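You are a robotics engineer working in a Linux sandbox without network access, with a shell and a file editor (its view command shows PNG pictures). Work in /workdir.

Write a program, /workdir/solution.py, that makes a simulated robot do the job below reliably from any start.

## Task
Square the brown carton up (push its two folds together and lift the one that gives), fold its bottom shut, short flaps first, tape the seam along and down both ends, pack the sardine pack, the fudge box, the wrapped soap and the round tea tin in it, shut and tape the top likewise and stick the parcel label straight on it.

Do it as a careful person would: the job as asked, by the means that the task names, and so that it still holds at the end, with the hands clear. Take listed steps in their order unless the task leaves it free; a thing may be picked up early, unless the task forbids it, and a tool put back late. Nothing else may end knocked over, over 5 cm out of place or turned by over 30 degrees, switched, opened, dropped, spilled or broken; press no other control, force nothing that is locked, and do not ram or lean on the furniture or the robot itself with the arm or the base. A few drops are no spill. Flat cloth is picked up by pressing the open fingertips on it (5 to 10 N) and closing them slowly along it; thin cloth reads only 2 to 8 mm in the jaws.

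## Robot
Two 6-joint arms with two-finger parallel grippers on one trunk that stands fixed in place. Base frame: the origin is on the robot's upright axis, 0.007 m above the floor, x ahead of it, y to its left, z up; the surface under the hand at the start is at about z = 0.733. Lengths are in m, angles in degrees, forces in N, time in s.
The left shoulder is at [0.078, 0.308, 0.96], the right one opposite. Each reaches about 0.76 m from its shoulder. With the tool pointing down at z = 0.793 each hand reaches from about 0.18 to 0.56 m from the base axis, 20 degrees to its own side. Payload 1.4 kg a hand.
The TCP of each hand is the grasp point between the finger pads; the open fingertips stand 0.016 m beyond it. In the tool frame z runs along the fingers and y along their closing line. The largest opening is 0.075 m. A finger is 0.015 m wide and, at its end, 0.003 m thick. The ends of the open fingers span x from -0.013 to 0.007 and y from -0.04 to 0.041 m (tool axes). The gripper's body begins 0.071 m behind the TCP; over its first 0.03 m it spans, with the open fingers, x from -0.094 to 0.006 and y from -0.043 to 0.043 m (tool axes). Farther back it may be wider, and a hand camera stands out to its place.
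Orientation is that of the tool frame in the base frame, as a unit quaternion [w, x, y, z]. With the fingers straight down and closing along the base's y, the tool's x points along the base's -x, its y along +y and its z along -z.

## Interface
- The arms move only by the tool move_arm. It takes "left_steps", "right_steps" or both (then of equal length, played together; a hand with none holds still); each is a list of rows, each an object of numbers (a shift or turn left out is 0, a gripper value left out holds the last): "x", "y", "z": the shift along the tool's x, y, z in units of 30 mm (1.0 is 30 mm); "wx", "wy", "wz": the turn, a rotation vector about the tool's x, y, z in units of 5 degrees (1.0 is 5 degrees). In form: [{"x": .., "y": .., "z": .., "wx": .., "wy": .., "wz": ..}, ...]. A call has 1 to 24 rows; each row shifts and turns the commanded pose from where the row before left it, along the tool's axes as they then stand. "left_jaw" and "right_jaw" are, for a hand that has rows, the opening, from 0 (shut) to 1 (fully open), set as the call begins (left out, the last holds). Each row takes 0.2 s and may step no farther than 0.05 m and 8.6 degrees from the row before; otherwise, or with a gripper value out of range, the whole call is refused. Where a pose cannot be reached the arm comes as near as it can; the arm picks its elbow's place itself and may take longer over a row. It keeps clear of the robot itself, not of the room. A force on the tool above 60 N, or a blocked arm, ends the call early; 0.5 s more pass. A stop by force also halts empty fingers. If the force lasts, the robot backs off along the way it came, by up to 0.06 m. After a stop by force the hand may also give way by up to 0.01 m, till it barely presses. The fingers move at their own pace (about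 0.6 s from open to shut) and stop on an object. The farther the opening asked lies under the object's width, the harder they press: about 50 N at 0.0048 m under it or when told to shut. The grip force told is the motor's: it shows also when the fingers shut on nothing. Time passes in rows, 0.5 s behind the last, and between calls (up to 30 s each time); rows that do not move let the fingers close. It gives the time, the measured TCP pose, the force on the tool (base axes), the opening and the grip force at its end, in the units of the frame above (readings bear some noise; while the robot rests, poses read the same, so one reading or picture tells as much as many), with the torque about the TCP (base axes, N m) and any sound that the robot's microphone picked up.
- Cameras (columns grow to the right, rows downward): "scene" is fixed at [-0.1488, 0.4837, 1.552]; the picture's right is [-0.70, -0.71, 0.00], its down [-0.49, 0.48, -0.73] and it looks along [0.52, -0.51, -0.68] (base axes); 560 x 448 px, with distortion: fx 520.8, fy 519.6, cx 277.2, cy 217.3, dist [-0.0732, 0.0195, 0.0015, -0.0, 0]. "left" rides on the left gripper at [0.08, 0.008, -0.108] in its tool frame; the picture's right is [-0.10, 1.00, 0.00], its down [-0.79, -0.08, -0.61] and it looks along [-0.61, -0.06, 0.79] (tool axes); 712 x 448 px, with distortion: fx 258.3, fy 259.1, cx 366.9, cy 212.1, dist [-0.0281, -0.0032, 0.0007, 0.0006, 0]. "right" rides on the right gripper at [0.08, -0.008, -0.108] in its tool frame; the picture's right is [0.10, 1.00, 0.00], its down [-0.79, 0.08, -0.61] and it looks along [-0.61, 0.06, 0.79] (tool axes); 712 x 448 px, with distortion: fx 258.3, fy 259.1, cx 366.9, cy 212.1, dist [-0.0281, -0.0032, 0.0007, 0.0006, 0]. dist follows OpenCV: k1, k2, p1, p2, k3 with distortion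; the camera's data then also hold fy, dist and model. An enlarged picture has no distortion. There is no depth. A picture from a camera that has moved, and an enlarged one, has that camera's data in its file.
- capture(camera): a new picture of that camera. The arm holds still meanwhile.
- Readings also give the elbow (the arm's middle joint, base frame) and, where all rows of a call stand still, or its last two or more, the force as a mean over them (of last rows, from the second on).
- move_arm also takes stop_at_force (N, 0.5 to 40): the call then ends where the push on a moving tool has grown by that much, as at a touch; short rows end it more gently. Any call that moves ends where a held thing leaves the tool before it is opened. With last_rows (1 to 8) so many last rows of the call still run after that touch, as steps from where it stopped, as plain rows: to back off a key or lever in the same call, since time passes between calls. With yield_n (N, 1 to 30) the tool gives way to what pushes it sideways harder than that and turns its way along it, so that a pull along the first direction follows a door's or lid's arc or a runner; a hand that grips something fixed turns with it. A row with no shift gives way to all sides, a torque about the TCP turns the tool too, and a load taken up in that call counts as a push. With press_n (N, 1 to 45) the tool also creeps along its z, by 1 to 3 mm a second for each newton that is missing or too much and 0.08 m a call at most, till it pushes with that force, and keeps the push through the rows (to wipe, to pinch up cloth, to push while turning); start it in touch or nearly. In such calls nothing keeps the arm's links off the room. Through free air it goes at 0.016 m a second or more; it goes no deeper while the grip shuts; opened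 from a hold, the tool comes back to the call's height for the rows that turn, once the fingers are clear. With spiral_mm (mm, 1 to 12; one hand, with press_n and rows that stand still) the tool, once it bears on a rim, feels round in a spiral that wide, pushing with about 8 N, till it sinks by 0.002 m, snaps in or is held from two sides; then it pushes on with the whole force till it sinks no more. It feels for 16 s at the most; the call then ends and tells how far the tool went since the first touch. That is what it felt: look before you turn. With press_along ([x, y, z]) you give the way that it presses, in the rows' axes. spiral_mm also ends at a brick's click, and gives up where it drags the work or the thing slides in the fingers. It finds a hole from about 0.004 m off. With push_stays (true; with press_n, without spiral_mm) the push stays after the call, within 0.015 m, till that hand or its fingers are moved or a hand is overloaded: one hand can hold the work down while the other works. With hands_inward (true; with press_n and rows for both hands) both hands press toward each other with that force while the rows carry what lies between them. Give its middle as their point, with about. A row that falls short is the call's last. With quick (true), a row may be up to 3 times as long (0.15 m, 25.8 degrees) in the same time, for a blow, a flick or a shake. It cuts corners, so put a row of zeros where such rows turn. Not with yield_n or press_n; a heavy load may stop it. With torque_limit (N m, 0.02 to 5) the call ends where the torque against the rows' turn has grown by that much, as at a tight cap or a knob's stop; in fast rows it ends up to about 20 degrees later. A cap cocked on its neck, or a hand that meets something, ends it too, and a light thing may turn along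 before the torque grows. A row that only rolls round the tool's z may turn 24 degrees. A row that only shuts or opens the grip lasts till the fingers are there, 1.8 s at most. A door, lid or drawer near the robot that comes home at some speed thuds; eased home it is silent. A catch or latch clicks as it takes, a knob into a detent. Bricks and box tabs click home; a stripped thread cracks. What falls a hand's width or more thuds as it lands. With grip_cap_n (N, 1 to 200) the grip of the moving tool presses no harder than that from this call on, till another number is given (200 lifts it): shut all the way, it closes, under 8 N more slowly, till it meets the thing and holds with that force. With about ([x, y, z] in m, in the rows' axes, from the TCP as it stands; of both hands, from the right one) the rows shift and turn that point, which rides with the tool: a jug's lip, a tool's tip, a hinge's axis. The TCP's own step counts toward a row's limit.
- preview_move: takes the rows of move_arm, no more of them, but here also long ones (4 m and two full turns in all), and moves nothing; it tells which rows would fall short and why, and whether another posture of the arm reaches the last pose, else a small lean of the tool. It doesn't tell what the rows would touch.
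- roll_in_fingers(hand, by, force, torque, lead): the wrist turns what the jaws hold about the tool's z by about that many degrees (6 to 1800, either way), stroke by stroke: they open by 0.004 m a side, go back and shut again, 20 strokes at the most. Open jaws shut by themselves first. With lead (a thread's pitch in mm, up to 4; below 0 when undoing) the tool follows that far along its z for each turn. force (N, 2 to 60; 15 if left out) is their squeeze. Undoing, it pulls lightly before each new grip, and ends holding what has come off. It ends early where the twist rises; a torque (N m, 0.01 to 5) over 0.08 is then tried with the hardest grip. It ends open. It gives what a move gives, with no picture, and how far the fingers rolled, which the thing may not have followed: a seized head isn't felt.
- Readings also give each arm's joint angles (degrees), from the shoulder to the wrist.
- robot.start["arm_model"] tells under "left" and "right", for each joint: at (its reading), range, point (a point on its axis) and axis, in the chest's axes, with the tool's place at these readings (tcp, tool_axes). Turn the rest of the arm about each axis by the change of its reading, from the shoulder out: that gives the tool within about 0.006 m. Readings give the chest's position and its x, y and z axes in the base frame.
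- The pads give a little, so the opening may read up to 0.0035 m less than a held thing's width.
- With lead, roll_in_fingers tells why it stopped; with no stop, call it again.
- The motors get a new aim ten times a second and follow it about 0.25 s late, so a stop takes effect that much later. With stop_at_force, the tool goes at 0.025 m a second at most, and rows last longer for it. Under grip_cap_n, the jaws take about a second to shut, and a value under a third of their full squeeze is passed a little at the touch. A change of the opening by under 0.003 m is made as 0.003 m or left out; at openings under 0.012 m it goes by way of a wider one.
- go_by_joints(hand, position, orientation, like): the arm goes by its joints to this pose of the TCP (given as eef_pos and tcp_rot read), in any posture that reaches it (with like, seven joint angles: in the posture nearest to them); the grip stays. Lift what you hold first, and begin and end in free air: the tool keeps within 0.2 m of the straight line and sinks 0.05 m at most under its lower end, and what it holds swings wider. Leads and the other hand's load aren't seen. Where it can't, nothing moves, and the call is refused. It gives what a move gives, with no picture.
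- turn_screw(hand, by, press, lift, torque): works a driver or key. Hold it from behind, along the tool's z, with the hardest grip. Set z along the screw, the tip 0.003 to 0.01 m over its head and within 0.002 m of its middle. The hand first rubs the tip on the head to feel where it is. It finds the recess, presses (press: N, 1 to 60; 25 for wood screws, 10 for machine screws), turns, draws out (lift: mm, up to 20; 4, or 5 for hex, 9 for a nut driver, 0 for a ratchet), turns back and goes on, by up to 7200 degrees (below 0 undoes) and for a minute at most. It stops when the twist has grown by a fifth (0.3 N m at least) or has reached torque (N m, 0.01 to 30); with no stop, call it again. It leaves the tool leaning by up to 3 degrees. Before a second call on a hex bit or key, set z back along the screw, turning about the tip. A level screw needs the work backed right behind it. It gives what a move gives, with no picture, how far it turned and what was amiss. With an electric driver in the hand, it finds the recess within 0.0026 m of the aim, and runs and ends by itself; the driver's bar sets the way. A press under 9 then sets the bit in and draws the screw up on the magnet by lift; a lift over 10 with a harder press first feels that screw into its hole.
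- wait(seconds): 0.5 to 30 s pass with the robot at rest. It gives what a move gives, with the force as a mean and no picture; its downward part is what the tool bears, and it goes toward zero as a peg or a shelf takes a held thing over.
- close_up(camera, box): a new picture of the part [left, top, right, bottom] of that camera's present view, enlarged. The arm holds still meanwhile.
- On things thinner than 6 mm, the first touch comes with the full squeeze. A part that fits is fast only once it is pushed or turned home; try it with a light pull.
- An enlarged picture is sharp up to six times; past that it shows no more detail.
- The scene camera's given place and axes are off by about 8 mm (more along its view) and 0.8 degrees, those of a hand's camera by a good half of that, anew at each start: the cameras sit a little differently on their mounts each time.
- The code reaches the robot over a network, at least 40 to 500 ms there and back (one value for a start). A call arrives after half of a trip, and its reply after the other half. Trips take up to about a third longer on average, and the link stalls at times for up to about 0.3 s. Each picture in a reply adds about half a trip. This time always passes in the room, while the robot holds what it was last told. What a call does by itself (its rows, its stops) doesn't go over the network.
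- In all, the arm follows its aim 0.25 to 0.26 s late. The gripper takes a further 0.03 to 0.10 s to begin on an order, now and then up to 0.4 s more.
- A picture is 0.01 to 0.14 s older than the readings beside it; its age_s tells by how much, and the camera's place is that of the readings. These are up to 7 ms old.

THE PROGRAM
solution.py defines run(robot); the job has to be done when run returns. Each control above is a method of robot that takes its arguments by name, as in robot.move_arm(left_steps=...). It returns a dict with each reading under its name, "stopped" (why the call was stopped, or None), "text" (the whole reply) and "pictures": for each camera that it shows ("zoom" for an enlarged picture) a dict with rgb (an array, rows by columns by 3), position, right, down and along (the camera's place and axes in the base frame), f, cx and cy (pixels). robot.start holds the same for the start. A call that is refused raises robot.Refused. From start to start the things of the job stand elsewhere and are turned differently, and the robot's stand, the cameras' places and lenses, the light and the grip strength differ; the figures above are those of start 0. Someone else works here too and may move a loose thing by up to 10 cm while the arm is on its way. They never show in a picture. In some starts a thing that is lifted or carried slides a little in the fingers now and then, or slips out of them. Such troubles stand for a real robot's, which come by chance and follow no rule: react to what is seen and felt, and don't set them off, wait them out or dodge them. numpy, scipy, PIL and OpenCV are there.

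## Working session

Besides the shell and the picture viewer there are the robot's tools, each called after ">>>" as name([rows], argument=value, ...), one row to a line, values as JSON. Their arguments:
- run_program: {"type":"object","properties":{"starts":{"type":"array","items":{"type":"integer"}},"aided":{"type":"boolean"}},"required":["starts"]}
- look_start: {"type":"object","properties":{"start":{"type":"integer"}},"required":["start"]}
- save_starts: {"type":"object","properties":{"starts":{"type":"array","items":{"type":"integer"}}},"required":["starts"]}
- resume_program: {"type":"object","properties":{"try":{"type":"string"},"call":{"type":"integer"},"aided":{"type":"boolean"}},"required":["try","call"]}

Start 0 reads:
time: 0.0
left_eef_pos: [0.2891, 0.4196, 0.9959]
left_tcp_rot: [-0.008, -0.008, 1.0, 0.0]
left_contact_force: [0.4, 0.4, -0.2]
left_moment: [0.0, 0.01, 0.02]
left_grip_width: 0.0749
left_gripper_force: 0.1
left_joint angles: [-23.6, 6.5, 0.0, 94.2, 80.0, 90.3, -22.7]
left_elbow: [0.1058, 0.32, 1.2219]
right_eef_pos: [0.3833, -0.2738, 0.9489]
right_tcp_rot: [0.002, -0.001, 1.0, 0.006]
right_contact_force: [-0.3, 0.0, 0.0]
right_moment: [0.0, 0.0, -0.02]
right_grip_width: 0.0749
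right_gripper_force: 0.1
right_joint angles: [3.8, 21.2, 0.0, 86.4, 72.2, 89.3, 3.7]
right_elbow: [0.175, -0.2919, 1.2059]
chest position: [0.0, 0.0001, 0.9599]
chest axes: [[1.0, 0.0, 0.0], [0.0, 1.0, 0.0], [0.0, 0.0, 1.0]]
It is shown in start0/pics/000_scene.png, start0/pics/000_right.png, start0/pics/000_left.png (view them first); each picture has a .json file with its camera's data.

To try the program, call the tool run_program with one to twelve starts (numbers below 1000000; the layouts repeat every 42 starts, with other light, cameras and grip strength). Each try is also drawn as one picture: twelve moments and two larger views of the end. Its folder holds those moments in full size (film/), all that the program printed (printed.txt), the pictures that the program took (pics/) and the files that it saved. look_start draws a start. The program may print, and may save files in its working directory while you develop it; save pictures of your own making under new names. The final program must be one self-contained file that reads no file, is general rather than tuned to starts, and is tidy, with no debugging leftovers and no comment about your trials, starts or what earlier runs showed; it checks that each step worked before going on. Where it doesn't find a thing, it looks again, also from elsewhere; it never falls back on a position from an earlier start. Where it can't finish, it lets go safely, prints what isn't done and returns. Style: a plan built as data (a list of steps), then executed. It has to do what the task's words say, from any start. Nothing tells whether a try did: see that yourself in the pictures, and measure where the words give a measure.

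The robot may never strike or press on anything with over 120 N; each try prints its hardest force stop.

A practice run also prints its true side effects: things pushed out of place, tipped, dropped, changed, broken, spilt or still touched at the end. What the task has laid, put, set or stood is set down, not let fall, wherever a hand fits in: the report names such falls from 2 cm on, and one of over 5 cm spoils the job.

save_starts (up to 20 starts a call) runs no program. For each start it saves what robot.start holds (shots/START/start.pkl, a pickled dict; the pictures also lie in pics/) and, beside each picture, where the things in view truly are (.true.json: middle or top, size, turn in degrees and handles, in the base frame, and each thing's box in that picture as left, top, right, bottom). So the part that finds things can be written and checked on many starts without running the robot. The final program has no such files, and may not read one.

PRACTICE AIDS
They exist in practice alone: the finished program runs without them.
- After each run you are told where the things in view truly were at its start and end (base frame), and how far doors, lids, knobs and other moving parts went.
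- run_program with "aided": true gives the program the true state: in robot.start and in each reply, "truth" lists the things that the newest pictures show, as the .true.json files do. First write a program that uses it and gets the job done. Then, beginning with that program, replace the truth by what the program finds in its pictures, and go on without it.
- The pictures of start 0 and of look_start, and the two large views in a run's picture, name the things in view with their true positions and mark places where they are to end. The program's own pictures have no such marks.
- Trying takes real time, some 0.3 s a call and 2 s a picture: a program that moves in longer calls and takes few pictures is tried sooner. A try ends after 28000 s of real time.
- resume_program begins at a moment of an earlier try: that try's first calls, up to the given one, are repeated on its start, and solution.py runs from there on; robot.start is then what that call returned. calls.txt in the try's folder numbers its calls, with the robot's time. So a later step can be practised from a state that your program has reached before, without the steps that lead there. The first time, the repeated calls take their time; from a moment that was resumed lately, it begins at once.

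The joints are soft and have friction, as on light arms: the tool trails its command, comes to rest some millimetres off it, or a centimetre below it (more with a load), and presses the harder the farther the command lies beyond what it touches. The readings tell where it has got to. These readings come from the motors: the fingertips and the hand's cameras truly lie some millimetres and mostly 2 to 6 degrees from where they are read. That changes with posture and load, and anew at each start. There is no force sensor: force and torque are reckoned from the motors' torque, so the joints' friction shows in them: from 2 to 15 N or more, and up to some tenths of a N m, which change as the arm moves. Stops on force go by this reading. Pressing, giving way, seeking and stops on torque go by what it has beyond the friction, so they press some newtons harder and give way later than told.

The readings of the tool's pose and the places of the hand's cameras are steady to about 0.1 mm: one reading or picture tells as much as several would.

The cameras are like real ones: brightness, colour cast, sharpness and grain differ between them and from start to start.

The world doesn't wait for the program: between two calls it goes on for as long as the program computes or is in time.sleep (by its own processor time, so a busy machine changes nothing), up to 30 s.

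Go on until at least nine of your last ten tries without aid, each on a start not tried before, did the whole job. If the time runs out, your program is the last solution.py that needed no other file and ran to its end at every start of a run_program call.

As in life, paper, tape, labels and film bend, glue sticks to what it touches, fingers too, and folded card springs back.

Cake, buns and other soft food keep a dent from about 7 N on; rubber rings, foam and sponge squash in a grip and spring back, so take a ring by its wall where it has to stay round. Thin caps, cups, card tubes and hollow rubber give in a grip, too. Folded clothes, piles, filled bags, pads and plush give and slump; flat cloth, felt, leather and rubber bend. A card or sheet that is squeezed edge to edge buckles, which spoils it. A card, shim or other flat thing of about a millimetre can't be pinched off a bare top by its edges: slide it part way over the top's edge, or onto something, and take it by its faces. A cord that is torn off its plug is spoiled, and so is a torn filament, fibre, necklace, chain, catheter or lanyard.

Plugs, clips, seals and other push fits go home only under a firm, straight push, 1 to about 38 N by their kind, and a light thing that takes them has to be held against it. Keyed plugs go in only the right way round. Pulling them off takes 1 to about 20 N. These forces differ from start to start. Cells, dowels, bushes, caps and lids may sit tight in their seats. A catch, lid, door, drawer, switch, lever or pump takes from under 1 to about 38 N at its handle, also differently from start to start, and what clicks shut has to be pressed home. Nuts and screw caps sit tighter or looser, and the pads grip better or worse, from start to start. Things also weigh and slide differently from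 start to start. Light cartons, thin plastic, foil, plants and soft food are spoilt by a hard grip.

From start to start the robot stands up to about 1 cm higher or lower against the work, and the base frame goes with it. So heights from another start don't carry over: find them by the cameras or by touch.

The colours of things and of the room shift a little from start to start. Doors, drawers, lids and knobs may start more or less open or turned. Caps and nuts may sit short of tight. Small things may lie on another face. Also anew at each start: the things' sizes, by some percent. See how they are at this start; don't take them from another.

```bash
cd /workdir && ls -laR . | head -50 && cat start0/pics/*.json; nproc; free -g; python3 -V
```

```text
.:
total 16
drwxr-xr-x  4 agent agent 4096 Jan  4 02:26 .
drwxr-xr-x 22 root  root  4096 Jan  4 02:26 ..
drwxr-xr-x  2 agent agent 4096 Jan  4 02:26 pics
drwxr-xr-x  3 agent agent 4096 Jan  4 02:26 start0

./pics:
total 8
drwxr-xr-x 2 agent agent 4096 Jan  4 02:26 .
drwxr-xr-x 4 agent agent 4096 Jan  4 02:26 ..

./start0:
total 12
drwxr-xr-x 3 agent agent 4096 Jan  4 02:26 .
drwxr-xr-x 4 agent agent 4096 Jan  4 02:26 ..
drwxr-xr-x 2 agent agent 4096 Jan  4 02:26 pics

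./start0/pics:
total 1168
drwxr-xr-x 2 agent agent   4096 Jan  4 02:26 .
drwxr-xr-x 3 agent agent   4096 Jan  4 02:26 ..
-rw-r--r-- 1 agent agent    279 Jan  1  1970 000_left.json
-rw-r--r-- 1 agent agent 443204 Jan  1  1970 000_left.png
-rw-r--r-- 1 agent agent    276 Jan  1  1970 000_right.json
-rw-r--r-- 1 agent agent 389610 Jan  1  1970 000_right.png
-rw-r--r-- 1 agent agent    274 Jan  1  1970 000_scene.json
-rw-r--r-- 1 agent agent 332801 Jan  1  1970 000_scene.png
{"position": [0.2107, 0.4265, 1.1055], "right": [0.0834, 0.9965, -0.0009], "down": [0.7977, -0.0662, 0.5994], "along": [0.5973, -0.0508, -0.8005], "f": 258.3, "cx": 366.9, "cy": 212.1, "fy": 259.1, "dist": [-0.0281, -0.0032, 0.0007, 0.0006, 0], "model": "radial", "age_s": 0.049}{"position": [0.3031, -0.2838, 1.057], "right": [-0.097, 0.9952, 0.0115], "down": [0.7853, 0.0694, 0.6152], "along": [0.6114, 0.0687, -0.7883], "f": 258.3, "cx": 366.9, "cy": 212.1, "fy": 259.1, "dist": [-0.0281, -0.0032, 0.0007, 0.0006, 0], "model": "radial", "age_s": 0.024}{"position": [-0.1488, 0.4837, 1.552], "right": [-0.7002, -0.714, 0.0], "down": [-0.4855, 0.4762, -0.7332], "along": [0.5234, -0.5133, -0.6801], "f": 520.8, "cx": 277.2, "cy": 217.3, "fy": 519.6, "dist": [-0.0732, 0.0195, 0.0015, -0.0, 0], "model": "radial", "age_s": 0.027}2
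               total        used        free      shared  buff/cache   available
Mem:               3           0           3           0           0           3
Swap:              0           0           0
Python 3.13.15
```

View /workdir/start0/pics/000_scene.png

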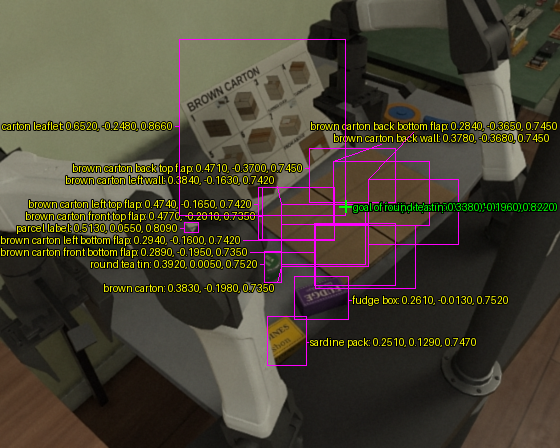

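View /workdir/start0/pics/000_right.png

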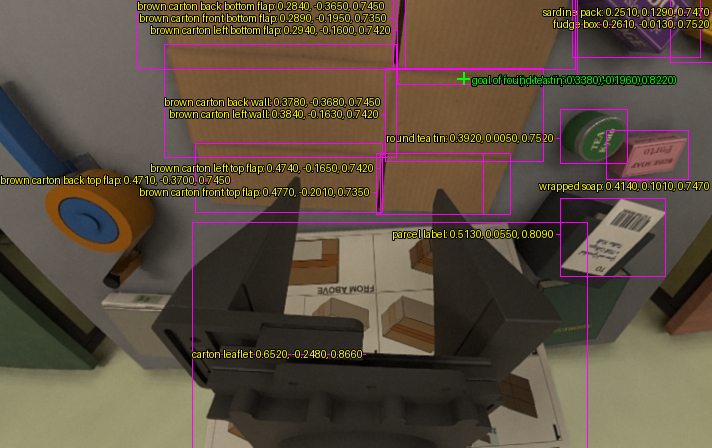

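View /workdir/start0/pics/000_left.png

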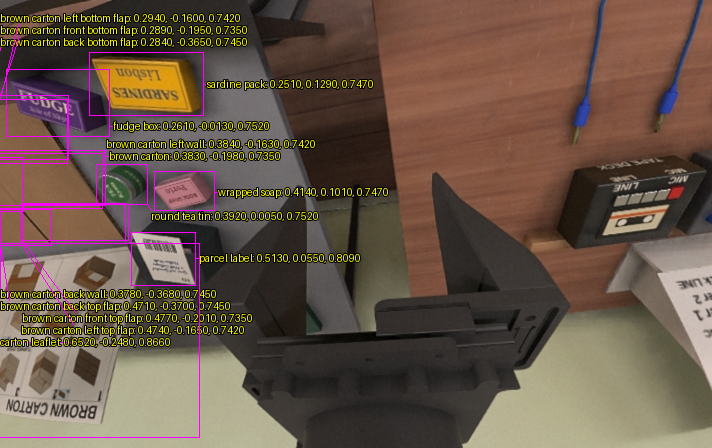

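>>> save_starts(starts=[0,1,2,3,4,5,6,7,8,9,10,11,12,13,14,15,16,17,18,19])

```text
shots/0: start.pkl, pics/000_scene.true.json, pics/000_right.true.json, pics/000_left.true.json
shots/1: start.pkl, pics/000_scene.true.json, pics/000_right.true.json, pics/000_left.true.json
shots/2: start.pkl, pics/000_scene.true.json, pics/000_right.true.json, pics/000_left.true.json
shots/3: start.pkl, pics/000_scene.true.json, pics/000_right.true.json, pics/000_left.true.json
shots/4: start.pkl, pics/000_scene.true.json, pics/000_right.true.json, pics/000_left.true.json
shots/5: start.pkl, pics/000_scene.true.json, pics/000_right.true.json, pics/000_left.true.json
shots/6: start.pkl, pics/000_scene.true.json, pics/000_right.true.json, pics/000_left.true.json
shots/7: start.pkl, pics/000_scene.true.json, pics/000_right.true.json, pics/000_left.true.json
shots/8: start.pkl, pics/000_scene.true.json, pics/000_right.true.json, pics/000_left.true.json
shots/9: start.pkl, pics/000_scene.true.json, pics/000_right.true.json, pics/000_left.true.json
shots/10: start.pkl, pics/000_scene.true.json, pics/000_right.true.json, pics/000_left.true.json
shots/11: start.pkl, pics/000_scene.true.json, pics/000_right.true.json, pics/000_left.true.json
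shots/12: start.pkl, pics/000_scene.true.json, pics/000_right.true.json, pics/000_left.true.json
shots/13: start.pkl, pics/000_scene.true.json, pics/000_right.true.json, pics/000_left.true.json
shots/14: start.pkl, pics/000_scene.true.json, pics/000_right.true.json, pics/000_left.true.json
shots/15: start.pkl, pics/000_scene.true.json, pics/000_right.true.json, pics/000_left.true.json
shots/16: start.pkl, pics/000_scene.true.json, pics/000_right.true.json, pics/000_left.true.json
shots/17: start.pkl, pics/000_scene.true.json, pics/000_right.true.json, pics/000_left.true.json
shots/18: start.pkl, pics/000_scene.true.json, pics/000_right.true.json, pics/000_left.true.json
shots/19: start.pkl, pics/000_scene.true.json, pics/000_right.true.json, pics/000_left.true.json
```

```bash
cd /workdir && ls -R shots | head -30; cat shots/0/pics/*.true.json; pip list 2>/dev/null
```

```text
shots:
0
1
10
11
12
13
14
15
16
17
18
19
2
3
4
5
6
7
8
9

shots/0:
pics
start.pkl

shots/0/pics:
000_left.json
000_left.png
000_left.true.json
{"time_s": 0.0, "things": [{"name": "brown carton", "centre": [0.383, -0.198, 0.735], "size": [0.24, 0.101, 0.004], "yaw": -92.0, "tilt": 0, "foot_top_z": [0.733, 0.737], "box": [-20, 150, 105, 205]}, {"name": "sardine pack", "centre": [0.251, 0.129, 0.747], "size": [0.112, 0.06, 0.027], "yaw": -98.0, "tilt": 0, "foot_top_z": [0.733, 0.761], "box": [89, 52, 203, 115]}, {"name": "brown carton inside", "top": [0.338, -0.196, 0.822], "size": [0.228, 0.158], "yaw": -92.0}, {"name": "fudge box", "centre": [0.261, -0.013, 0.752], "size": [0.094, 0.045, 0.038], "yaw": 67.0, "tilt": 0, "foot_top_z": [0.733, 0.772], "box": [6, 69, 109, 136]}, {"name": "wrapped soap", "centre": [0.414, 0.101, 0.747], "size": [0.072, 0.046, 0.027], "yaw": -79.0, "tilt": 0, "foot_top_z":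 [0.733, 0.76], "box": [154, 171, 214, 210]}, {"name": "round tea tin", "centre": [0.392, 0.005, 0.752], "size": [0.054, 0.054, 0.038], "yaw": -177.0, "tilt": 0, "foot_top_z": [0.733, 0.771], "box": [96, 164, 147, 204]}, {"name": "parcel label", "centre": [0.513, 0.055, 0.809], "size": [0.076, 0.114, 0.0], "yaw": -103.0, "tilt": 0, "foot_top_z": [0.808, 0.809], "box": [131, 232, 195, 285]}, {"name": "brown carton back wall", "centre": [0.378, -0.368, 0.745], "moves": "turns", "axis": [-1.0, 0.03, 0.0], "pivot": [0.374, -0.488, 0.743], "now": 178.0, "shut_open": [90.0, 0.0], "box": [-32, 157, 23, 211]}, {"name": "brown carton left wall", "centre": [0.384, -0.163, 0.742], "moves": "turns", "axis": [-1.0, 0.03, 0.0], "pivot": [0.381, -0.248, 0.743], "now": 2.0, "shut_open": [90.0, 0.0], "box": [-17, 153, 102, 208]}, {"name": "brown carton back top flap", "centre": [0.471, -0.37, 0.745], "handles": [[0.506, -0.372, 0.745]], "moves": "turns", "axis": [0.03, 1.0, 0.0], "pivot": [0.428, -0.369, 0.745], "now": 0.0, "shut_open": [90.0, 0.0], "box": [-32, 209, 51, 245]}, {"name": "brown carton back bottom flap", "centre": [0.284, -0.365, 0.745], "handles": [[0.248, -0.403, 0.745]], "moves": "turns", "axis": [-0.03, -1.0, 0.0], "pivot": [0.327, -0.366, 0.745], "now": 0.0, "shut_open": [90.0, 0.0], "box": [-30, 143, -17, 161]}, {"name": "brown carton front top flap", "centre": [0.477, -0.201, 0.735], "handles": [[0.511, -0.202, 0.735]], "moves": "turns", "axis": [-0.03, -1.0, 0.0], "pivot": [0.433, -0.199, 0.735], "now": 0.0, "shut_open": [90.0, 0.0], "box": [22, 204, 128, 240]}, {"name": "brown carton front bottom flap", "centre": [0.289, -0.195, 0.735], "handles": [[0.256, -0.155, 0.735]], "moves": "turns", "axis": [0.03, 1.0, 0.0], "pivot": [0.332, -0.196, 0.735], "now": 0.0, "shut_open":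 [90.0, 0.0], "box": [-30, 95, 68, 159]}, {"name": "brown carton left top flap", "centre": [0.474, -0.165, 0.742], "handles": [[0.509, -0.167, 0.742]], "moves": "turns", "axis": [0.03, 1.0, -0.03], "pivot": [0.431, -0.164, 0.742], "now": 0.0, "shut_open": [90.0, 0.0], "box": [21, 203, 125, 243]}, {"name": "brown carton left bottom flap", "centre": [0.294, -0.16, 0.742], "handles": [[0.258, -0.186, 0.743]], "moves": "turns", "axis": [-0.03, -1.0, 0.03], "pivot": [0.337, -0.161, 0.742], "now": 0.0, "shut_open": [90.0, 0.0], "box": [-30, 99, 67, 163]}, {"name": "carton leaflet", "centre": [0.652, -0.248, 0.866], "size": [0.42, 0.193, 0.265], "yaw": -84.0, "tilt": 0, "foot_top_z": [0.733, 0.999], "box": [-31, 243, 199, 437]}]}{"time_s": 0.0, "things": [{"name": "brown carton", "centre": [0.383, -0.198, 0.735], "size": [0.24, 0.101, 0.004], "yaw": -92.0, "tilt": 0, "foot_top_z": [0.733, 0.737]}, {"name": "sardine pack", "centre": [0.251, 0.129, 0.747], "size": [0.112, 0.06, 0.027], "yaw": -98.0, "tilt": 0, "foot_top_z": [0.733, 0.761], "box": [670, -42, 758, 62]}, {"name": "brown carton inside", "top": [0.338, -0.196, 0.822], "size": [0.228, 0.158], "yaw": -92.0}, {"name": "fudge box", "centre": [0.261, -0.013, 0.752], "size": [0.094, 0.045, 0.038], "yaw": 67.0, "tilt": 0, "foot_top_z": [0.733, 0.772], "box": [572, -55, 700, 57]}, {"name": "wrapped soap", "centre": [0.414, 0.101, 0.747], "size": [0.072, 0.046, 0.027], "yaw": -79.0, "tilt": 0, "foot_top_z": [0.733, 0.76], "box": [606, 130, 688, 179]}, {"name": "round tea tin", "centre": [0.392, 0.005, 0.752], "size": [0.054, 0.054, 0.038], "yaw": -177.0, "tilt": 0, "foot_top_z": [0.733, 0.771], "box": [560, 109, 627, 163]}, {"name": "parcel label", "centre": [0.513, 0.055, 0.809], "size": [0.076, 0.114, 0.0], "yaw": -103.0, "tilt":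 0, "foot_top_z": [0.808, 0.809], "box": [560, 198, 665, 276]}, {"name": "brown carton back wall", "centre": [0.378, -0.368, 0.745], "moves": "turns", "axis": [-1.0, 0.03, 0.0], "pivot": [0.374, -0.488, 0.743], "now": 178.0, "shut_open": [90.0, 0.0], "box": [164, 44, 396, 157]}, {"name": "brown carton left wall", "centre": [0.384, -0.163, 0.742], "moves": "turns", "axis": [-1.0, 0.03, 0.0], "pivot": [0.381, -0.248, 0.743], "now": 2.0, "shut_open": [90.0, 0.0], "box": [385, 68, 543, 161]}, {"name": "brown carton back top flap", "centre": [0.471, -0.37, 0.745], "handles": [[0.506, -0.372, 0.745]], "moves": "turns", "axis": [0.03, 1.0, 0.0], "pivot": [0.428, -0.369, 0.745], "now": 0.0, "shut_open": [90.0, 0.0], "box": [195, 143, 382, 212]}, {"name": "brown carton back bottom flap", "centre": [0.284, -0.365, 0.745], "handles": [[0.248, -0.403, 0.745]], "moves": "turns", "axis": [-0.03, -1.0, 0.0], "pivot": [0.327, -0.366, 0.745], "now": 0.0, "shut_open": [90.0, 0.0], "box": [137, -62, 405, 69]}, {"name": "brown carton front top flap", "centre": [0.477, -0.201, 0.735], "handles": [[0.511, -0.202, 0.735]], "moves": "turns", "axis": [-0.03, -1.0, 0.0], "pivot": [0.433, -0.199, 0.735], "now": 0.0, "shut_open": [90.0, 0.0], "box": [376, 153, 483, 214]}, {"name": "brown carton front bottom flap", "centre": [0.289, -0.195, 0.735], "handles": [[0.256, -0.155, 0.735]], "moves": "turns", "axis": [0.03, 1.0, 0.0], "pivot": [0.332, -0.196, 0.735], "now": 0.0, "shut_open": [90.0, 0.0], "box": [393, -37, 575, 69]}, {"name": "brown carton left top flap", "centre": [0.474, -0.165, 0.742], "handles": [[0.509, -0.167, 0.742]], "moves": "turns", "axis": [0.03, 1.0, -0.03], "pivot": [0.431, -0.164, 0.742], "now": 0.0, "shut_open": [90.0, 0.0], "box": [380, 153, 510, 214]}, {"name": "brown carton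 left bottom flap", "centre": [0.294, -0.16, 0.742], "handles": [[0.258, -0.186, 0.743]], "moves": "turns", "axis": [-0.03, -1.0, 0.03], "pivot": [0.337, -0.161, 0.742], "now": 0.0, "shut_open": [90.0, 0.0], "box": [397, -34, 577, 84]}, {"name": "carton leaflet", "centre": [0.652, -0.248, 0.866], "size": [0.42, 0.193, 0.265], "yaw": -84.0, "tilt": 0, "foot_top_z": [0.733, 0.999], "box": [192, 222, 587, 483]}]}{"time_s": 0.0, "things": [{"name": "brown carton", "centre": [0.383, -0.198, 0.735], "size": [0.24, 0.101, 0.004], "yaw": -92.0, "tilt": 0, "foot_top_z": [0.733, 0.737], "box": [281, 224, 368, 266]}, {"name": "sardine pack", "centre": [0.251, 0.129, 0.747], "size": [0.112, 0.06, 0.027], "yaw": -98.0, "tilt": 0, "foot_top_z": [0.733, 0.761], "box": [267, 316, 306, 365]}, {"name": "brown carton inside", "top": [0.338, -0.196, 0.822], "size": [0.228, 0.158], "yaw": -92.0}, {"name": "fudge box", "centre": [0.261, -0.013, 0.752], "size": [0.094, 0.045, 0.038], "yaw": 67.0, "tilt": 0, "foot_top_z": [0.733, 0.772], "box": [294, 276, 348, 319]}, {"name": "wrapped soap", "centre": [0.414, 0.101, 0.747], "size": [0.072, 0.046, 0.027], "yaw": -79.0, "tilt": 0, "foot_top_z": [0.733, 0.76]}, {"name": "round tea tin", "centre": [0.392, 0.005, 0.752], "size": [0.054, 0.054, 0.038], "yaw": -177.0, "tilt": 0, "foot_top_z": [0.733, 0.771], "box": [264, 251, 281, 282]}, {"name": "parcel label", "centre": [0.513, 0.055, 0.809], "size": [0.076, 0.114, 0.0], "yaw": -103.0, "tilt": 0, "foot_top_z": [0.808, 0.809], "box": [184, 222, 198, 232]}, {"name": "brown carton back wall", "centre": [0.378, -0.368, 0.745], "moves": "turns", "axis": [-1.0, 0.03, 0.0], "pivot": [0.374, -0.488, 0.743], "now": 178.0, "shut_open": [90.0, 0.0], "box": [333, 161, 429, 225]}, {"name": "brown carton left wall",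 "centre": [0.384, -0.163, 0.742], "moves": "turns", "axis": [-1.0, 0.03, 0.0], "pivot": [0.381, -0.248, 0.743], "now": 2.0, "shut_open": [90.0, 0.0], "box": [281, 204, 365, 264]}, {"name": "brown carton back top flap", "centre": [0.471, -0.37, 0.745], "handles": [[0.506, -0.372, 0.745]], "moves": "turns", "axis": [0.03, 1.0, 0.0], "pivot": [0.428, -0.369, 0.745], "now": 0.0, "shut_open": [90.0, 0.0], "box": [309, 148, 395, 202]}, {"name": "brown carton back bottom flap", "centre": [0.284, -0.365, 0.745], "handles": [[0.248, -0.403, 0.745]], "moves": "turns", "axis": [-0.03, -1.0, 0.0], "pivot": [0.327, -0.366, 0.745], "now": 0.0, "shut_open": [90.0, 0.0], "box": [368, 179, 458, 244]}, {"name": "brown carton front top flap", "centre": [0.477, -0.201, 0.735], "handles": [[0.511, -0.202, 0.735]], "moves": "turns", "axis": [-0.03, -1.0, 0.0], "pivot": [0.433, -0.199, 0.735], "now": 0.0, "shut_open": [90.0, 0.0], "box": [262, 187, 334, 240]}, {"name": "brown carton front bottom flap", "centre": [0.289, -0.195, 0.735], "handles": [[0.256, -0.155, 0.735]], "moves": "turns", "axis": [0.03, 1.0, 0.0], "pivot": [0.332, -0.196, 0.735], "now": 0.0, "shut_open": [90.0, 0.0], "box": [315, 225, 415, 288]}, {"name": "brown carton left top flap", "centre": [0.474, -0.165, 0.742], "handles": [[0.509, -0.167, 0.742]], "moves": "turns", "axis": [0.03, 1.0, -0.03], "pivot": [0.431, -0.164, 0.742], "now": 0.0, "shut_open": [90.0, 0.0], "box": [258, 187, 334, 239]}, {"name": "brown carton left bottom flap", "centre": [0.294, -0.16, 0.742], "handles": [[0.258, -0.186, 0.743]], "moves": "turns", "axis": [-0.03, -1.0, 0.03], "pivot": [0.337, -0.161, 0.742], "now": 0.0, "shut_open": [90.0, 0.0], "box": [314, 223, 395, 285]}, {"name": "carton leaflet", "centre": [0.652, -0.248, 0.866], "size": [0.42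, 0.193, 0.265], "yaw": -84.0, "tilt": 0, "foot_top_z": [0.733, 0.999], "box": [179, 39, 345, 215]}]}
```

```bash
cd /workdir && mkdir -p v && python3 -c "
from PIL import Image
for name,ids in (('a',range(0,9)),('b',range(9,18))):
    W=Image.new('RGB',(560*3,448*3))
    for k,i in enumerate(ids):
        W.paste(Image.open(f'shots/{i}/pics/000_scene.png'),((k%3)*560,(k//3)*448))
    W.save(f'v/scenes_{name}.png')
"
```

```text
(no output)
```

View /workdir/v/scenes_a.png

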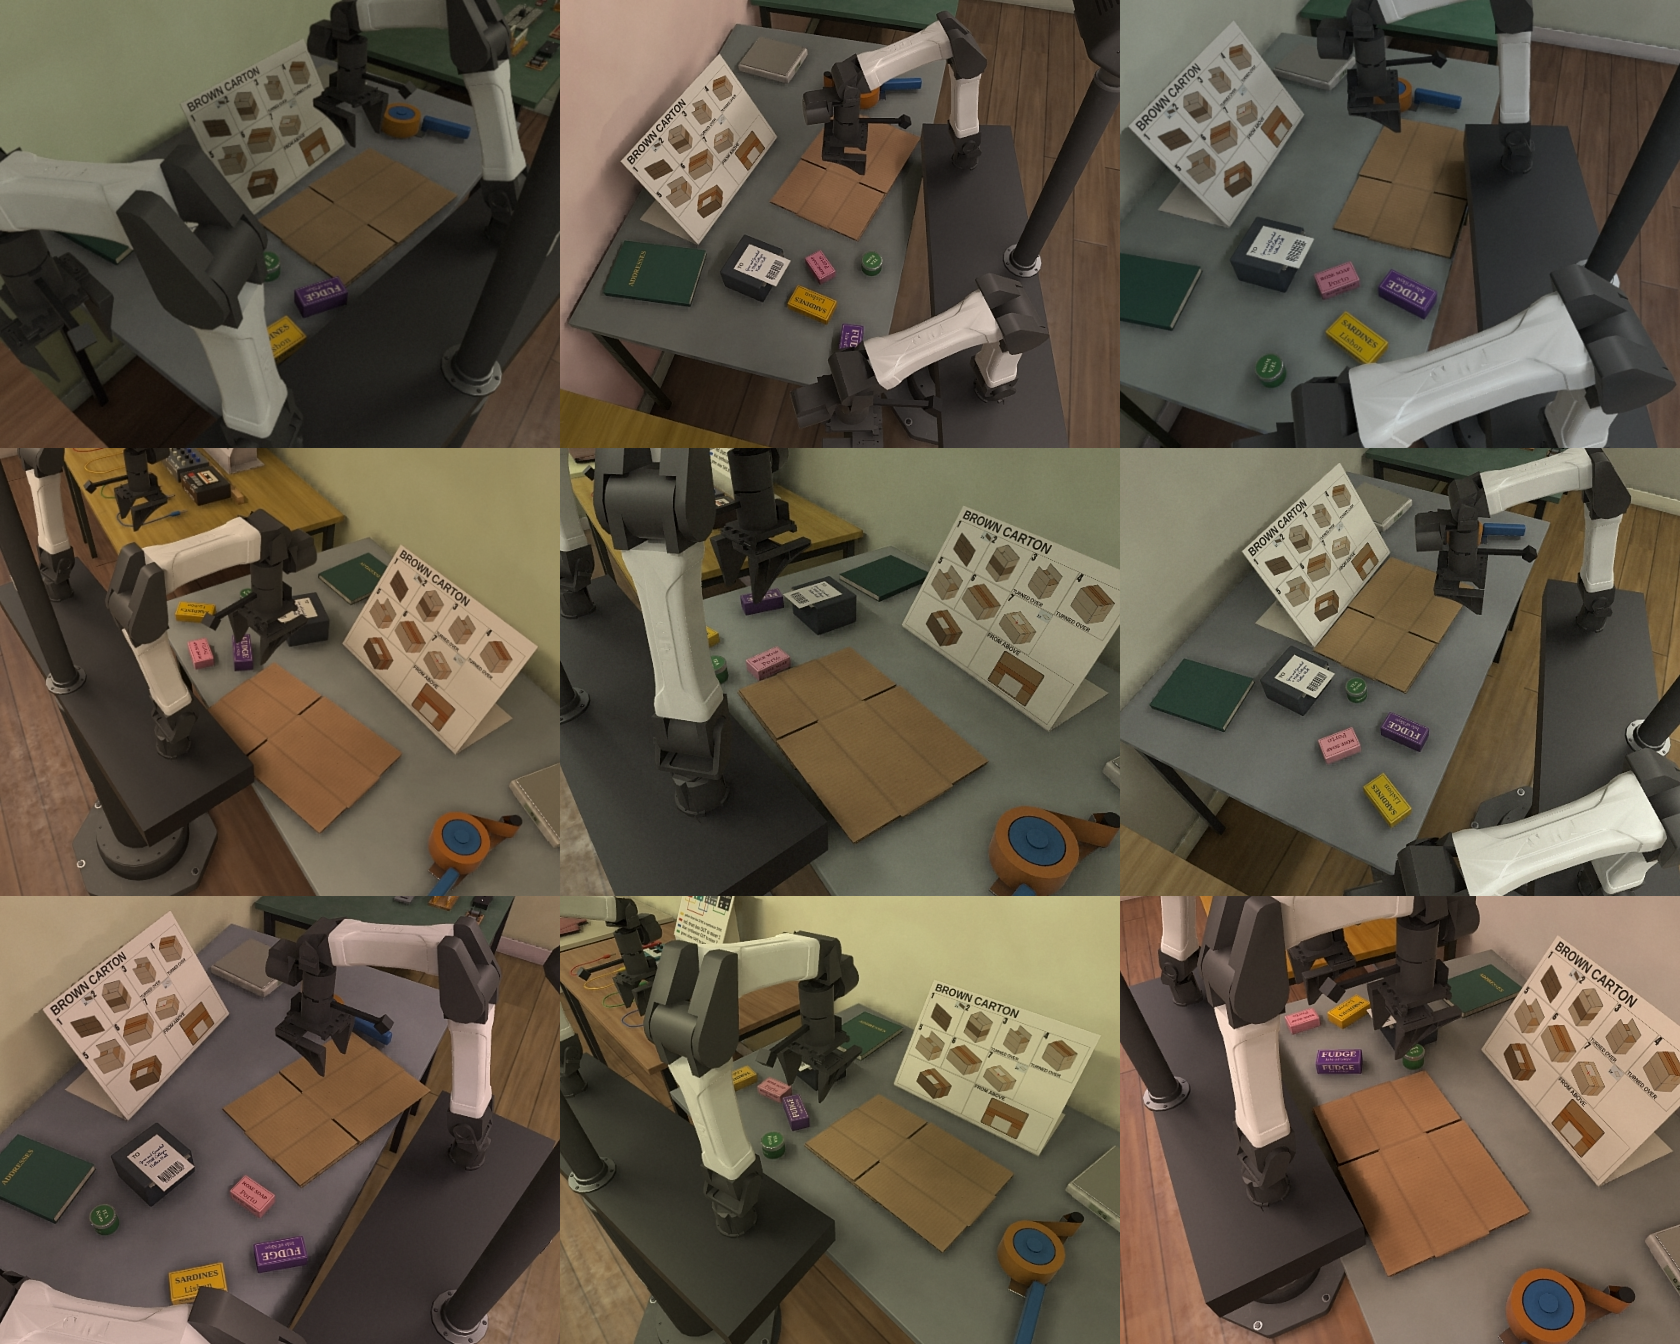

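```bash
cd /workdir && python3 -c "import mujoco; print(mujoco.__version__)"; python3 - <<'E'
import json,pickle,numpy as np
for i in range(20):
    d=pickle.load(open(f'shots/{i}/start.pkl','rb'))
    T={}
    for c in ('scene','left','right'):
        for t in json.load(open(f'shots/{i}/pics/000_{c}.true.json'))['things']: T[t['name']]=t
    print(i,'cam',d['pictures']['scene']['position'],d['pictures']['scene']['f'],d['pictures']['left']['f'],'L',d['left_eef_pos'],'R',d['right_eef_pos'])
    for n,t in T.items():
        if 'moves' in t: continue
        print('    ',n,t.get('centre',t.get('top')),t['size'],t['yaw'],t.get('tilt'),t.get('foot_top_z'),t.get('handles',''))
E
```

```text
3.10.0
0 cam [-0.1488  0.4837  1.552 ] 520.8 258.3 L [0.2891, 0.4196, 0.9959] R [0.3833, -0.2738, 0.9489]
     brown carton [0.383, -0.198, 0.735] [0.24, 0.101, 0.004] -92.0 0 [0.733, 0.737] 
     sardine pack [0.251, 0.129, 0.747] [0.112, 0.06, 0.027] -98.0 0 [0.733, 0.761] 
     brown carton inside [0.338, -0.196, 0.822] [0.228, 0.158] -92.0 None None 
     fudge box [0.261, -0.013, 0.752] [0.094, 0.045, 0.038] 67.0 0 [0.733, 0.772] 
     wrapped soap [0.414, 0.101, 0.747] [0.072, 0.046, 0.027] -79.0 0 [0.733, 0.76] 
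     round tea tin [0.392, 0.005, 0.752] [0.054, 0.054, 0.038] -177.0 0 [0.733, 0.771] 
     parcel label [0.513, 0.055, 0.809] [0.076, 0.114, 0.0] -103.0 0 [0.808, 0.809] 
     carton leaflet [0.652, -0.248, 0.866] [0.42, 0.193, 0.265] -84.0 0 [0.733, 0.999] 
1 cam [0.3392 0.6753 1.9925] 566.5 258.3 L [0.2979, 0.4003, 0.9558] R [0.3273, -0.2176, 0.9568]
     brown carton [0.404, -0.28, 0.744] [0.24, 0.101, 0.004] -116.0 0 [0.742, 0.745] 
     sardine pack [0.44, 0.077, 0.756] [0.105, 0.057, 0.027] -23.0 0 [0.742, 0.769] 
     brown carton inside [0.364, -0.26, 0.83] [0.228, 0.158] -116.0 None None 
     fudge box [0.346, 0.187, 0.761] [0.103, 0.049, 0.038] 84.0 0 [0.742, 0.78] 
     wrapped soap [0.427, -0.027, 0.756] [0.073, 0.046, 0.029] -56.0 0 [0.742, 0.771] 
     round tea tin [0.299, -0.038, 0.761] [0.051, 0.051, 0.038] 50.0 0 [0.742, 0.78] 
     parcel label [0.562, 0.005, 0.817] [0.076, 0.114, 0.0] -112.0 0 [0.816, 0.818] 
     label feeder [0.586, -0.005, 0.779] [0.12, 0.118, 0.075] -112.0 0 [0.742, 0.817] 
2 cam [0.2957 0.5096 1.6288] 509.1 258.3 L [0.3078, 0.3763, 0.9561] R [0.3206, -0.3385, 0.9568]
     brown carton [0.299, -0.274, 0.742] [0.24, 0.101, 0.004] -106.0 0 [0.741, 0.744] 
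     sardine pack [0.385, 0.076, 0.753] [0.107, 0.057, 0.025] 143.0 0 [0.741, 0.766] 
     brown carton inside [0.256, -0.262, 0.829] [0.228, 0.158] -106.0 None None 
     fudge box [0.291, -0.024, 0.759] [0.107, 0.051, 0.036] -29.0 0 [0.741, 0.777] 
     wrapped soap [0.435, -0.055, 0.754] [0.08, 0.051, 0.027] -154.0 0 [0.741, 0.768] 
     round tea tin [0.533, 0.146, 0.761] [0.05, 0.05, 0.041] 78.0 0 [0.741, 0.782] 
     parcel label [0.547, -0.093, 0.816] [0.076, 0.114, 0.0] -105.0 0 [0.815, 0.816] 
     blue tape gun [0.307, -0.659, 0.77] [0.307, 0.125, 0.058] -17.0 0 [0.741, 0.799] [[0.213, -0.647, 0.77]]
3 cam [-0.1809 -0.9526  1.7923] 566.5 258.3 L [0.3108, 0.3673, 0.9531] R [0.2516, -0.3023, 1.0254]
     brown carton [0.308, -0.283, 0.743] [0.24, 0.101, 0.004] -82.0 0 [0.741, 0.745] 
     sardine pack [0.36, 0.131, 0.754] [0.102, 0.055, 0.026] 136.0 0 [0.741, 0.767] 
     brown carton inside [0.264, -0.289, 0.83] [0.228, 0.158] -82.0 None None 
     fudge box [0.373, -0.08, 0.759] [0.099, 0.048, 0.035] -121.0 0 [0.741, 0.776] 
     wrapped soap [0.287, -0.016, 0.755] [0.08, 0.051, 0.027] 72.0 0 [0.741, 0.768] 
     round tea tin [0.508, 0.089, 0.76] [0.047, 0.047, 0.038] -80.0 0 [0.741, 0.779] 
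     parcel label [0.537, -0.078, 0.816] [0.076, 0.114, 0.0] -112.0 0 [0.816, 0.817] 
4 cam [-0.0411 -0.7207  1.3733] 476.5 258.3 L [0.2699, 0.4483, 0.9637] R [0.2466, -0.1101, 1.0242]
     brown carton [0.371, -0.158, 0.751] [0.24, 0.101, 0.004] -95.0 0 [0.749, 0.753] 
     sardine pack [0.264, 0.197, 0.763] [0.103, 0.055, 0.026] -78.0 0 [0.749, 0.776] 
     brown carton inside [0.327, -0.154, 0.838] [0.228, 0.158] -95.0 None None 
     fudge box [0.458, 0.225, 0.767] [0.099, 0.048, 0.034] 163.0 0 [0.749, 0.784] 
     wrapped soap [0.337, 0.0, 0.763] [0.079, 0.05, 0.027] 1.0 0 [0.749, 0.776] 
     round tea tin [0.233, 0.04, 0.77] [0.052, 0.052, 0.04] -100.0 0 [0.749, 0.79] 
     parcel label [0.519, 0.09, 0.825] [0.076, 0.114, 0.0] -95.0 0 [0.824, 0.825] 
5 cam [0.3448 0.5341 1.6927] 479.6 258.3 L [0.2844, 0.4255, 0.9607] R [0.3265, -0.2195, 0.9623]
     brown carton [0.559, -0.234, 0.747] [0.24, 0.101, 0.004] -107.0 0 [0.745, 0.749] 
     sardine pack [0.446, 0.19, 0.76] [0.097, 0.052, 0.028] -41.0 0 [0.745, 0.774] 
     brown carton inside [0.516, -0.221, 0.834] [0.228, 0.158] -107.0 None None 
     fudge box [0.443, 0.029, 0.763] [0.098, 0.047, 0.035] -14.0 0 [0.745, 0.78] 
     wrapped soap [0.576, 0.091, 0.76] [0.08, 0.051, 0.029] 36.0 0 [0.745, 0.775] 
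     round tea tin [0.576, -0.055, 0.765] [0.049, 0.049, 0.039] -117.0 0 [0.745, 0.784] 
     parcel label [0.689, -0.034, 0.821] [0.076, 0.114, 0.0] -107.0 0 [0.82, 0.821] 
6 cam [0.037  0.3917 1.7097] 548.8 258.3 L [0.2979, 0.3996, 0.9629] R [0.3561, -0.2886, 0.9643]
     brown carton [0.413, -0.276, 0.75] [0.24, 0.101, 0.004] -107.0 0 [0.748, 0.752] 
     sardine pack [0.362, 0.154, 0.761] [0.098, 0.053, 0.025] -134.0 0 [0.748, 0.774] 
     brown carton inside [0.37, -0.263, 0.837] [0.228, 0.158] -107.0 None None 
     fudge box [0.269, 0.027, 0.765] [0.093, 0.045, 0.034] 44.0 0 [0.748, 0.782] 
     wrapped soap [0.384, -0.047, 0.762] [0.077, 0.049, 0.028] 175.0 0 [0.748, 0.776] 
     round tea tin [0.589, 0.156, 0.768] [0.049, 0.049, 0.038] 154.0 0 [0.748, 0.787] 
     parcel label [0.556, 0.017, 0.824] [0.076, 0.114, 0.0] -100.0 0 [0.823, 0.824] 
     blue tape gun [0.504, -0.599, 0.777] [0.307, 0.125, 0.058] -7.0 0 [0.748, 0.806] [[0.409, -0.605, 0.777]]
7 cam [-0.133  -0.683   1.4628] 415.0 258.3 L [0.3073, 0.3729, 0.9515] R [0.2909, -0.266, 0.9882]
     brown carton [0.462, -0.329, 0.738] [0.24, 0.101, 0.004] -98.0 0 [0.736, 0.74] 
     sardine pack [0.411, 0.12, 0.75] [0.104, 0.056, 0.028] 166.0 0 [0.736, 0.764] 
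     brown carton inside [0.418, -0.323, 0.825] [0.228, 0.158] -98.0 None None 
     fudge box [0.409, -0.11, 0.754] [0.097, 0.047, 0.035] 57.0 0 [0.736, 0.772] 
     wrapped soap [0.446, 0.002, 0.75] [0.081, 0.051, 0.027] -86.0 0 [0.736, 0.763] 
     round tea tin [0.287, -0.148, 0.756] [0.054, 0.054, 0.04] -127.0 0 [0.736, 0.776] 
     parcel label [0.557, -0.031, 0.812] [0.076, 0.114, 0.0] -104.0 0 [0.811, 0.812] 
8 cam [ 0.0593 -0.7529  1.4989] 469.4 258.3 L [0.2697, 0.0378, 0.9677] R [0.3179, -0.2337, 1.0161]
     brown carton [0.332, -0.209, 0.751] [0.24, 0.101, 0.004] -94.0 0 [0.749, 0.753] 
     sardine pack [0.415, 0.174, 0.763] [0.103, 0.056, 0.027] -162.0 0 [0.749, 0.776] 
     brown carton inside [0.287, -0.206, 0.838] [0.228, 0.158] -94.0 None None 
     fudge box [0.313, 0.01, 0.766] [0.101, 0.049, 0.034] -29.0 0 [0.749, 0.783] 
     wrapped soap [0.296, 0.199, 0.762] [0.076, 0.048, 0.026] 178.0 0 [0.749, 0.776] 
     round tea tin [0.466, -0.063, 0.769] [0.05, 0.05, 0.04] 175.0 0 [0.749, 0.789] 
     parcel label [0.476, 0.041, 0.824] [0.076, 0.114, 0.0] -94.0 0 [0.824, 0.825] 
     label feeder [0.502, 0.039, 0.787] [0.12, 0.118, 0.075] -94.0 0 [0.749, 0.824] 
9 cam [ 0.1931 -0.5148  1.6056] 481.2 258.3 L [0.331, 0.2134, 0.9559] R [0.269, -0.0534, 0.9856]
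     brown carton [0.442, -0.023, 0.742] [0.24, 0.101, 0.004] -98.0 0 [0.74, 0.744] 
     sardine pack [0.343, 0.222, 0.754] [0.104, 0.056, 0.028] -174.0 0 [0.74, 0.768] 
     brown carton inside [0.398, -0.016, 0.829] [0.228, 0.158] -98.0 None None 
     fudge box [0.32, 0.341, 0.76] [0.093, 0.045, 0.039] 26.0 0 [0.74, 0.779] 
     wrapped soap [0.438, 0.256, 0.755] [0.078, 0.049, 0.03] -89.0 0 [0.74, 0.77] 
     round tea tin [0.519, 0.308, 0.76] [0.054, 0.054, 0.04] -158.0 0 [0.74, 0.78] 
     parcel label [0.58, 0.167, 0.815] [0.076, 0.114, 0.0] -56.0 0 [0.815, 0.816] 
     label feeder [0.601, 0.181, 0.778] [0.12, 0.118, 0.075] -56.0 0 [0.74, 0.815] 
10 cam [ 0.1812 -1.0041  1.708 ] 566.5 258.3 L [0.2726, 0.4484, 1.0032] R [0.3004, -0.1418, 0.9571]
     brown carton [0.467, -0.163, 0.742] [0.24, 0.101, 0.004] -55.0 0 [0.74, 0.744] 
     sardine pack [0.395, 0.126, 0.755] [0.104, 0.056, 0.028] 79.0 0 [0.74, 0.769] 
     brown carton inside [0.43, -0.188, 0.829] [0.228, 0.158] -55.0 None None 
     fudge box [0.271, 0.103, 0.758] [0.099, 0.047, 0.034] 62.0 0 [0.74, 0.775] 
     wrapped soap [0.321, 0.257, 0.755] [0.079, 0.05, 0.029] 180.0 0 [0.74, 0.769] 
     round tea tin [0.405, 0.012, 0.761] [0.048, 0.048, 0.041] 96.0 0 [0.74, 0.782] 
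     parcel label [0.517, 0.122, 0.816] [0.076, 0.114, 0.0] -54.0 0 [0.815, 0.816] 
11 cam [ 0.3613 -0.8066  1.4168] 430.5 258.3 L [0.2885, 0.1661, 0.9939] R [0.3118, -0.1097, 0.9725]
     sardine pack [0.382, 0.255, 0.746] [0.108, 0.058, 0.029] -39.0 0 [0.732, 0.761] 
     brown carton inside [0.455, -0.103, 0.82] [0.228, 0.158] -84.0 None None 
     fudge box [0.406, 0.13, 0.75] [0.104, 0.05, 0.036] -41.0 0 [0.732, 0.768] 
     wrapped soap [0.509, 0.232, 0.745] [0.077, 0.049, 0.027] 94.0 0 [0.732, 0.759] 
     round tea tin [0.312, 0.078, 0.751] [0.052, 0.052, 0.037] 33.0 0 [0.732, 0.769] 
     parcel label [0.598, 0.173, 0.807] [0.076, 0.114, 0.0] -84.0 0 [0.806, 0.808] 
     label feeder [0.624, 0.175, 0.769] [0.12, 0.118, 0.075] -84.0 0 [0.732, 0.807] 
12 cam [0.127  0.4554 1.7059] 388.3 258.3 L [0.3012, 0.3985, 0.9512] R [0.2965, -0.2607, 1.0201]
     brown carton [0.45, -0.292, 0.74] [0.24, 0.101, 0.004] -93.0 0 [0.738, 0.741] 
     sardine pack [0.309, 0.103, 0.751] [0.101, 0.054, 0.027] 137.0 0 [0.738, 0.765] 
     brown carton inside [0.406, -0.29, 0.826] [0.228, 0.158] -93.0 None None 
     fudge box [0.313, -0.04, 0.757] [0.104, 0.05, 0.038] -48.0 0 [0.738, 0.775] 
     wrapped soap [0.425, 0.195, 0.753] [0.079, 0.05, 0.029] 130.0 0 [0.738, 0.767] 
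     round tea tin [0.413, 0.091, 0.757] [0.051, 0.051, 0.039] -66.0 0 [0.738, 0.776] 
     parcel label [0.573, 0.008, 0.813] [0.076, 0.114, 0.0] -104.0 0 [0.812, 0.814] 
13 cam [0.232  0.5264 1.7135] 506.1 258.3 L [0.344, 0.4927, 0.9559] R [0.3329, -0.211, 0.9528]
     brown carton [0.499, -0.191, 0.741] [0.24, 0.101, 0.004] -110.0 0 [0.739, 0.743] 
     sardine pack [0.428, 0.185, 0.752] [0.107, 0.058, 0.027] 80.0 0 [0.739, 0.766] 
     brown carton inside [0.457, -0.176, 0.828] [0.228, 0.158] -110.0 None None 
     fudge box [0.329, 0.064, 0.757] [0.095, 0.045, 0.036] -62.0 0 [0.739, 0.775] 
     wrapped soap [0.54, 0.133, 0.754] [0.08, 0.05, 0.029] -97.0 0 [0.739, 0.768] 
     round tea tin [0.453, 0.032, 0.757] [0.048, 0.048, 0.036] -163.0 0 [0.739, 0.775] 
     parcel label [0.617, 0.043, 0.814] [0.076, 0.114, 0.0] -90.0 0 [0.814, 0.815] 
     label feeder [0.643, 0.043, 0.777] [0.12, 0.118, 0.075] -90.0 0 [0.739, 0.814] 
14 cam [ 0.0188 -0.6835  1.3608] 464.6 258.3 L [0.2895, 0.1643, 1.0024] R [0.3085, -0.1209, 0.9631]
     brown carton [0.408, -0.089, 0.749] [0.24, 0.101, 0.004] -79.0 0 [0.747, 0.751] 
     sardine pack [0.274, 0.285, 0.762] [0.102, 0.055, 0.029] -163.0 0 [0.747, 0.776] 
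     brown carton inside [0.364, -0.097, 0.836] [0.228, 0.158] -79.0 None None 
     fudge box [0.275, 0.154, 0.766] [0.097, 0.046, 0.038] 172.0 0 [0.747, 0.785] 
     wrapped soap [0.399, 0.206, 0.76] [0.079, 0.05, 0.026] -60.0 0 [0.747, 0.774] 
     round tea tin [0.358, 0.077, 0.767] [0.049, 0.049, 0.039] 110.0 0 [0.747, 0.787] 
     parcel label [0.502, 0.267, 0.822] [0.076, 0.114, 0.0] -97.0 0 [0.822, 0.823] 
15 cam [ 0.0238 -0.6197  1.435 ] 566.5 258.3 L [0.2662, 0.4622, 1.0165] R [0.3025, -0.1386, 0.9567]
     brown carton [0.541, -0.143, 0.742] [0.24, 0.101, 0.004] -87.0 0 [0.74, 0.743] 
     sardine pack [0.305, 0.254, 0.753] [0.106, 0.057, 0.026] 162.0 0 [0.74, 0.766] 
     brown carton inside [0.496, -0.146, 0.828] [0.228, 0.158] -87.0 None None 
     fudge box [0.329, 0.008, 0.758] [0.102, 0.049, 0.036] 166.0 0 [0.74, 0.776] 
     wrapped soap [0.419, 0.175, 0.753] [0.076, 0.048, 0.026] -177.0 0 [0.74, 0.766] 
     round tea tin [0.524, 0.046, 0.761] [0.051, 0.051, 0.042] -48.0 0 [0.74, 0.782] 
     parcel label [0.548, 0.189, 0.815] [0.076, 0.114, 0.0] -80.0 0 [0.814, 0.816] 
16 cam [0.2226 0.6013 1.5998] 566.5 258.3 L [0.2728, 0.4491, 1.0065] R [0.2833, -0.1757, 0.9936]
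     brown carton [0.51, -0.19, 0.737] [0.24, 0.101, 0.004] -122.0 0 [0.735, 0.738] 
     sardine pack [0.457, 0.212, 0.749] [0.111, 0.06, 0.029] 99.0 0 [0.735, 0.764] 
     brown carton inside [0.472, -0.166, 0.823] [0.228, 0.158] -122.0 None None 
     fudge box [0.393, 0.086, 0.754] [0.104, 0.05, 0.039] 1.0 0 [0.735, 0.773] 
     wrapped soap [0.565, 0.269, 0.749] [0.074, 0.047, 0.028] -67.0 0 [0.735, 0.763] 
     round tea tin [0.524, 0.028, 0.754] [0.053, 0.053, 0.037] 166.0 0 [0.735, 0.772] 
     parcel label [0.653, 0.109, 0.81] [0.076, 0.114, 0.0] -82.0 0 [0.809, 0.811] 
17 cam [ 0.2657 -0.7863  1.5821] 395.1 258.3 L [0.2999, 0.3957, 0.9618] R [0.3212, -0.2291, 0.9889]
     brown carton [0.374, -0.282, 0.748] [0.24, 0.101, 0.004] -93.0 0 [0.746, 0.75] 
     sardine pack [0.284, 0.11, 0.761] [0.106, 0.057, 0.029] 50.0 0 [0.746, 0.775] 
     brown carton inside [0.329, -0.279, 0.835] [0.228, 0.158] -93.0 None None 
     fudge box [0.351, 0.004, 0.765] [0.108, 0.052, 0.037] 3.0 0 [0.746, 0.783] 
     wrapped soap [0.3, 0.233, 0.76] [0.077, 0.049, 0.026] -102.0 0 [0.746, 0.773] 
     round tea tin [0.386, 0.088, 0.767] [0.051, 0.051, 0.041] 100.0 0 [0.746, 0.787] 
     parcel label [0.51, 0.041, 0.822] [0.076, 0.114, 0.0] -92.0 0 [0.821, 0.822] 
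18 cam [ 0.1987 -0.7309  1.5555] 431.3 258.3 L [0.2644, 0.056, 0.9667] R [0.3323, -0.2119, 0.9879]
     brown carton [0.338, -0.18, 0.751] [0.24, 0.101, 0.004] -62.0 0 [0.749, 0.753] 
     sardine pack [0.231, 0.266, 0.763] [0.096, 0.052, 0.027] -86.0 0 [0.749, 0.776] 
     brown carton inside [0.298, -0.201, 0.838] [0.228, 0.158] -62.0 None None 
     fudge box [0.352, 0.163, 0.766] [0.107, 0.051, 0.034] -98.0 0 [0.749, 0.784] 
     wrapped soap [0.227, -0.002, 0.764] [0.074, 0.047, 0.03] 105.0 0 [0.749, 0.779] 
     round tea tin [0.312, 0.02, 0.768] [0.053, 0.053, 0.037] 176.0 0 [0.749, 0.786] 
     parcel label [0.485, 0.069, 0.824] [0.076, 0.114, 0.0] -88.0 0 [0.824, 0.825] 
19 cam [ 0.3148 -0.7659  1.4707] 489.0 258.3 L [0.3713, 0.2049, 0.9579] R [0.3174, -0.0923, 0.9584]
     brown carton [0.421, -0.144, 0.744] [0.24, 0.101, 0.004] -109.0 0 [0.742, 0.745] 
     sardine pack [0.398, 0.217, 0.756] [0.111, 0.06, 0.029] -123.0 0 [0.742, 0.771] 
     brown carton inside [0.378, -0.13, 0.83] [0.228, 0.158] -109.0 None None 
     fudge box [0.281, 0.132, 0.76] [0.094, 0.045, 0.036] 77.0 0 [0.742, 0.778] 
     wrapped soap [0.554, 0.258, 0.755] [0.074, 0.047, 0.027] 10.0 0 [0.742, 0.769] 
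     round tea tin [0.378, 0.089, 0.76] [0.055, 0.055, 0.037] 163.0 0 [0.742, 0.779] 
     parcel label [0.5, 0.105, 0.817] [0.076, 0.114, 0.0] -89.0 0 [0.816, 0.818] 
     label feeder [0.526, 0.106, 0.779] [0.12, 0.118, 0.075] -89.0 0 [0.742, 0.817] 
```

```bash
cd /workdir && cat > solution.py <<'E'
import numpy as np, time
from PIL import Image
def run(robot):
    print([a for a in dir(robot) if not a.startswith('_')])
    for k,box in enumerate([[335,50,560,290],[385,55,470,140],[440,85,560,215],[350,100,450,210],[420,150,530,270],[400,330,560,448],[205,115,310,200]]):
        t=time.time()
        r=robot.close_up(camera='scene',box=box)
        print(r['text'],time.time()-t,r['pictures']['zoom']['rgb'].shape)
E
```

```text
(no output)
```

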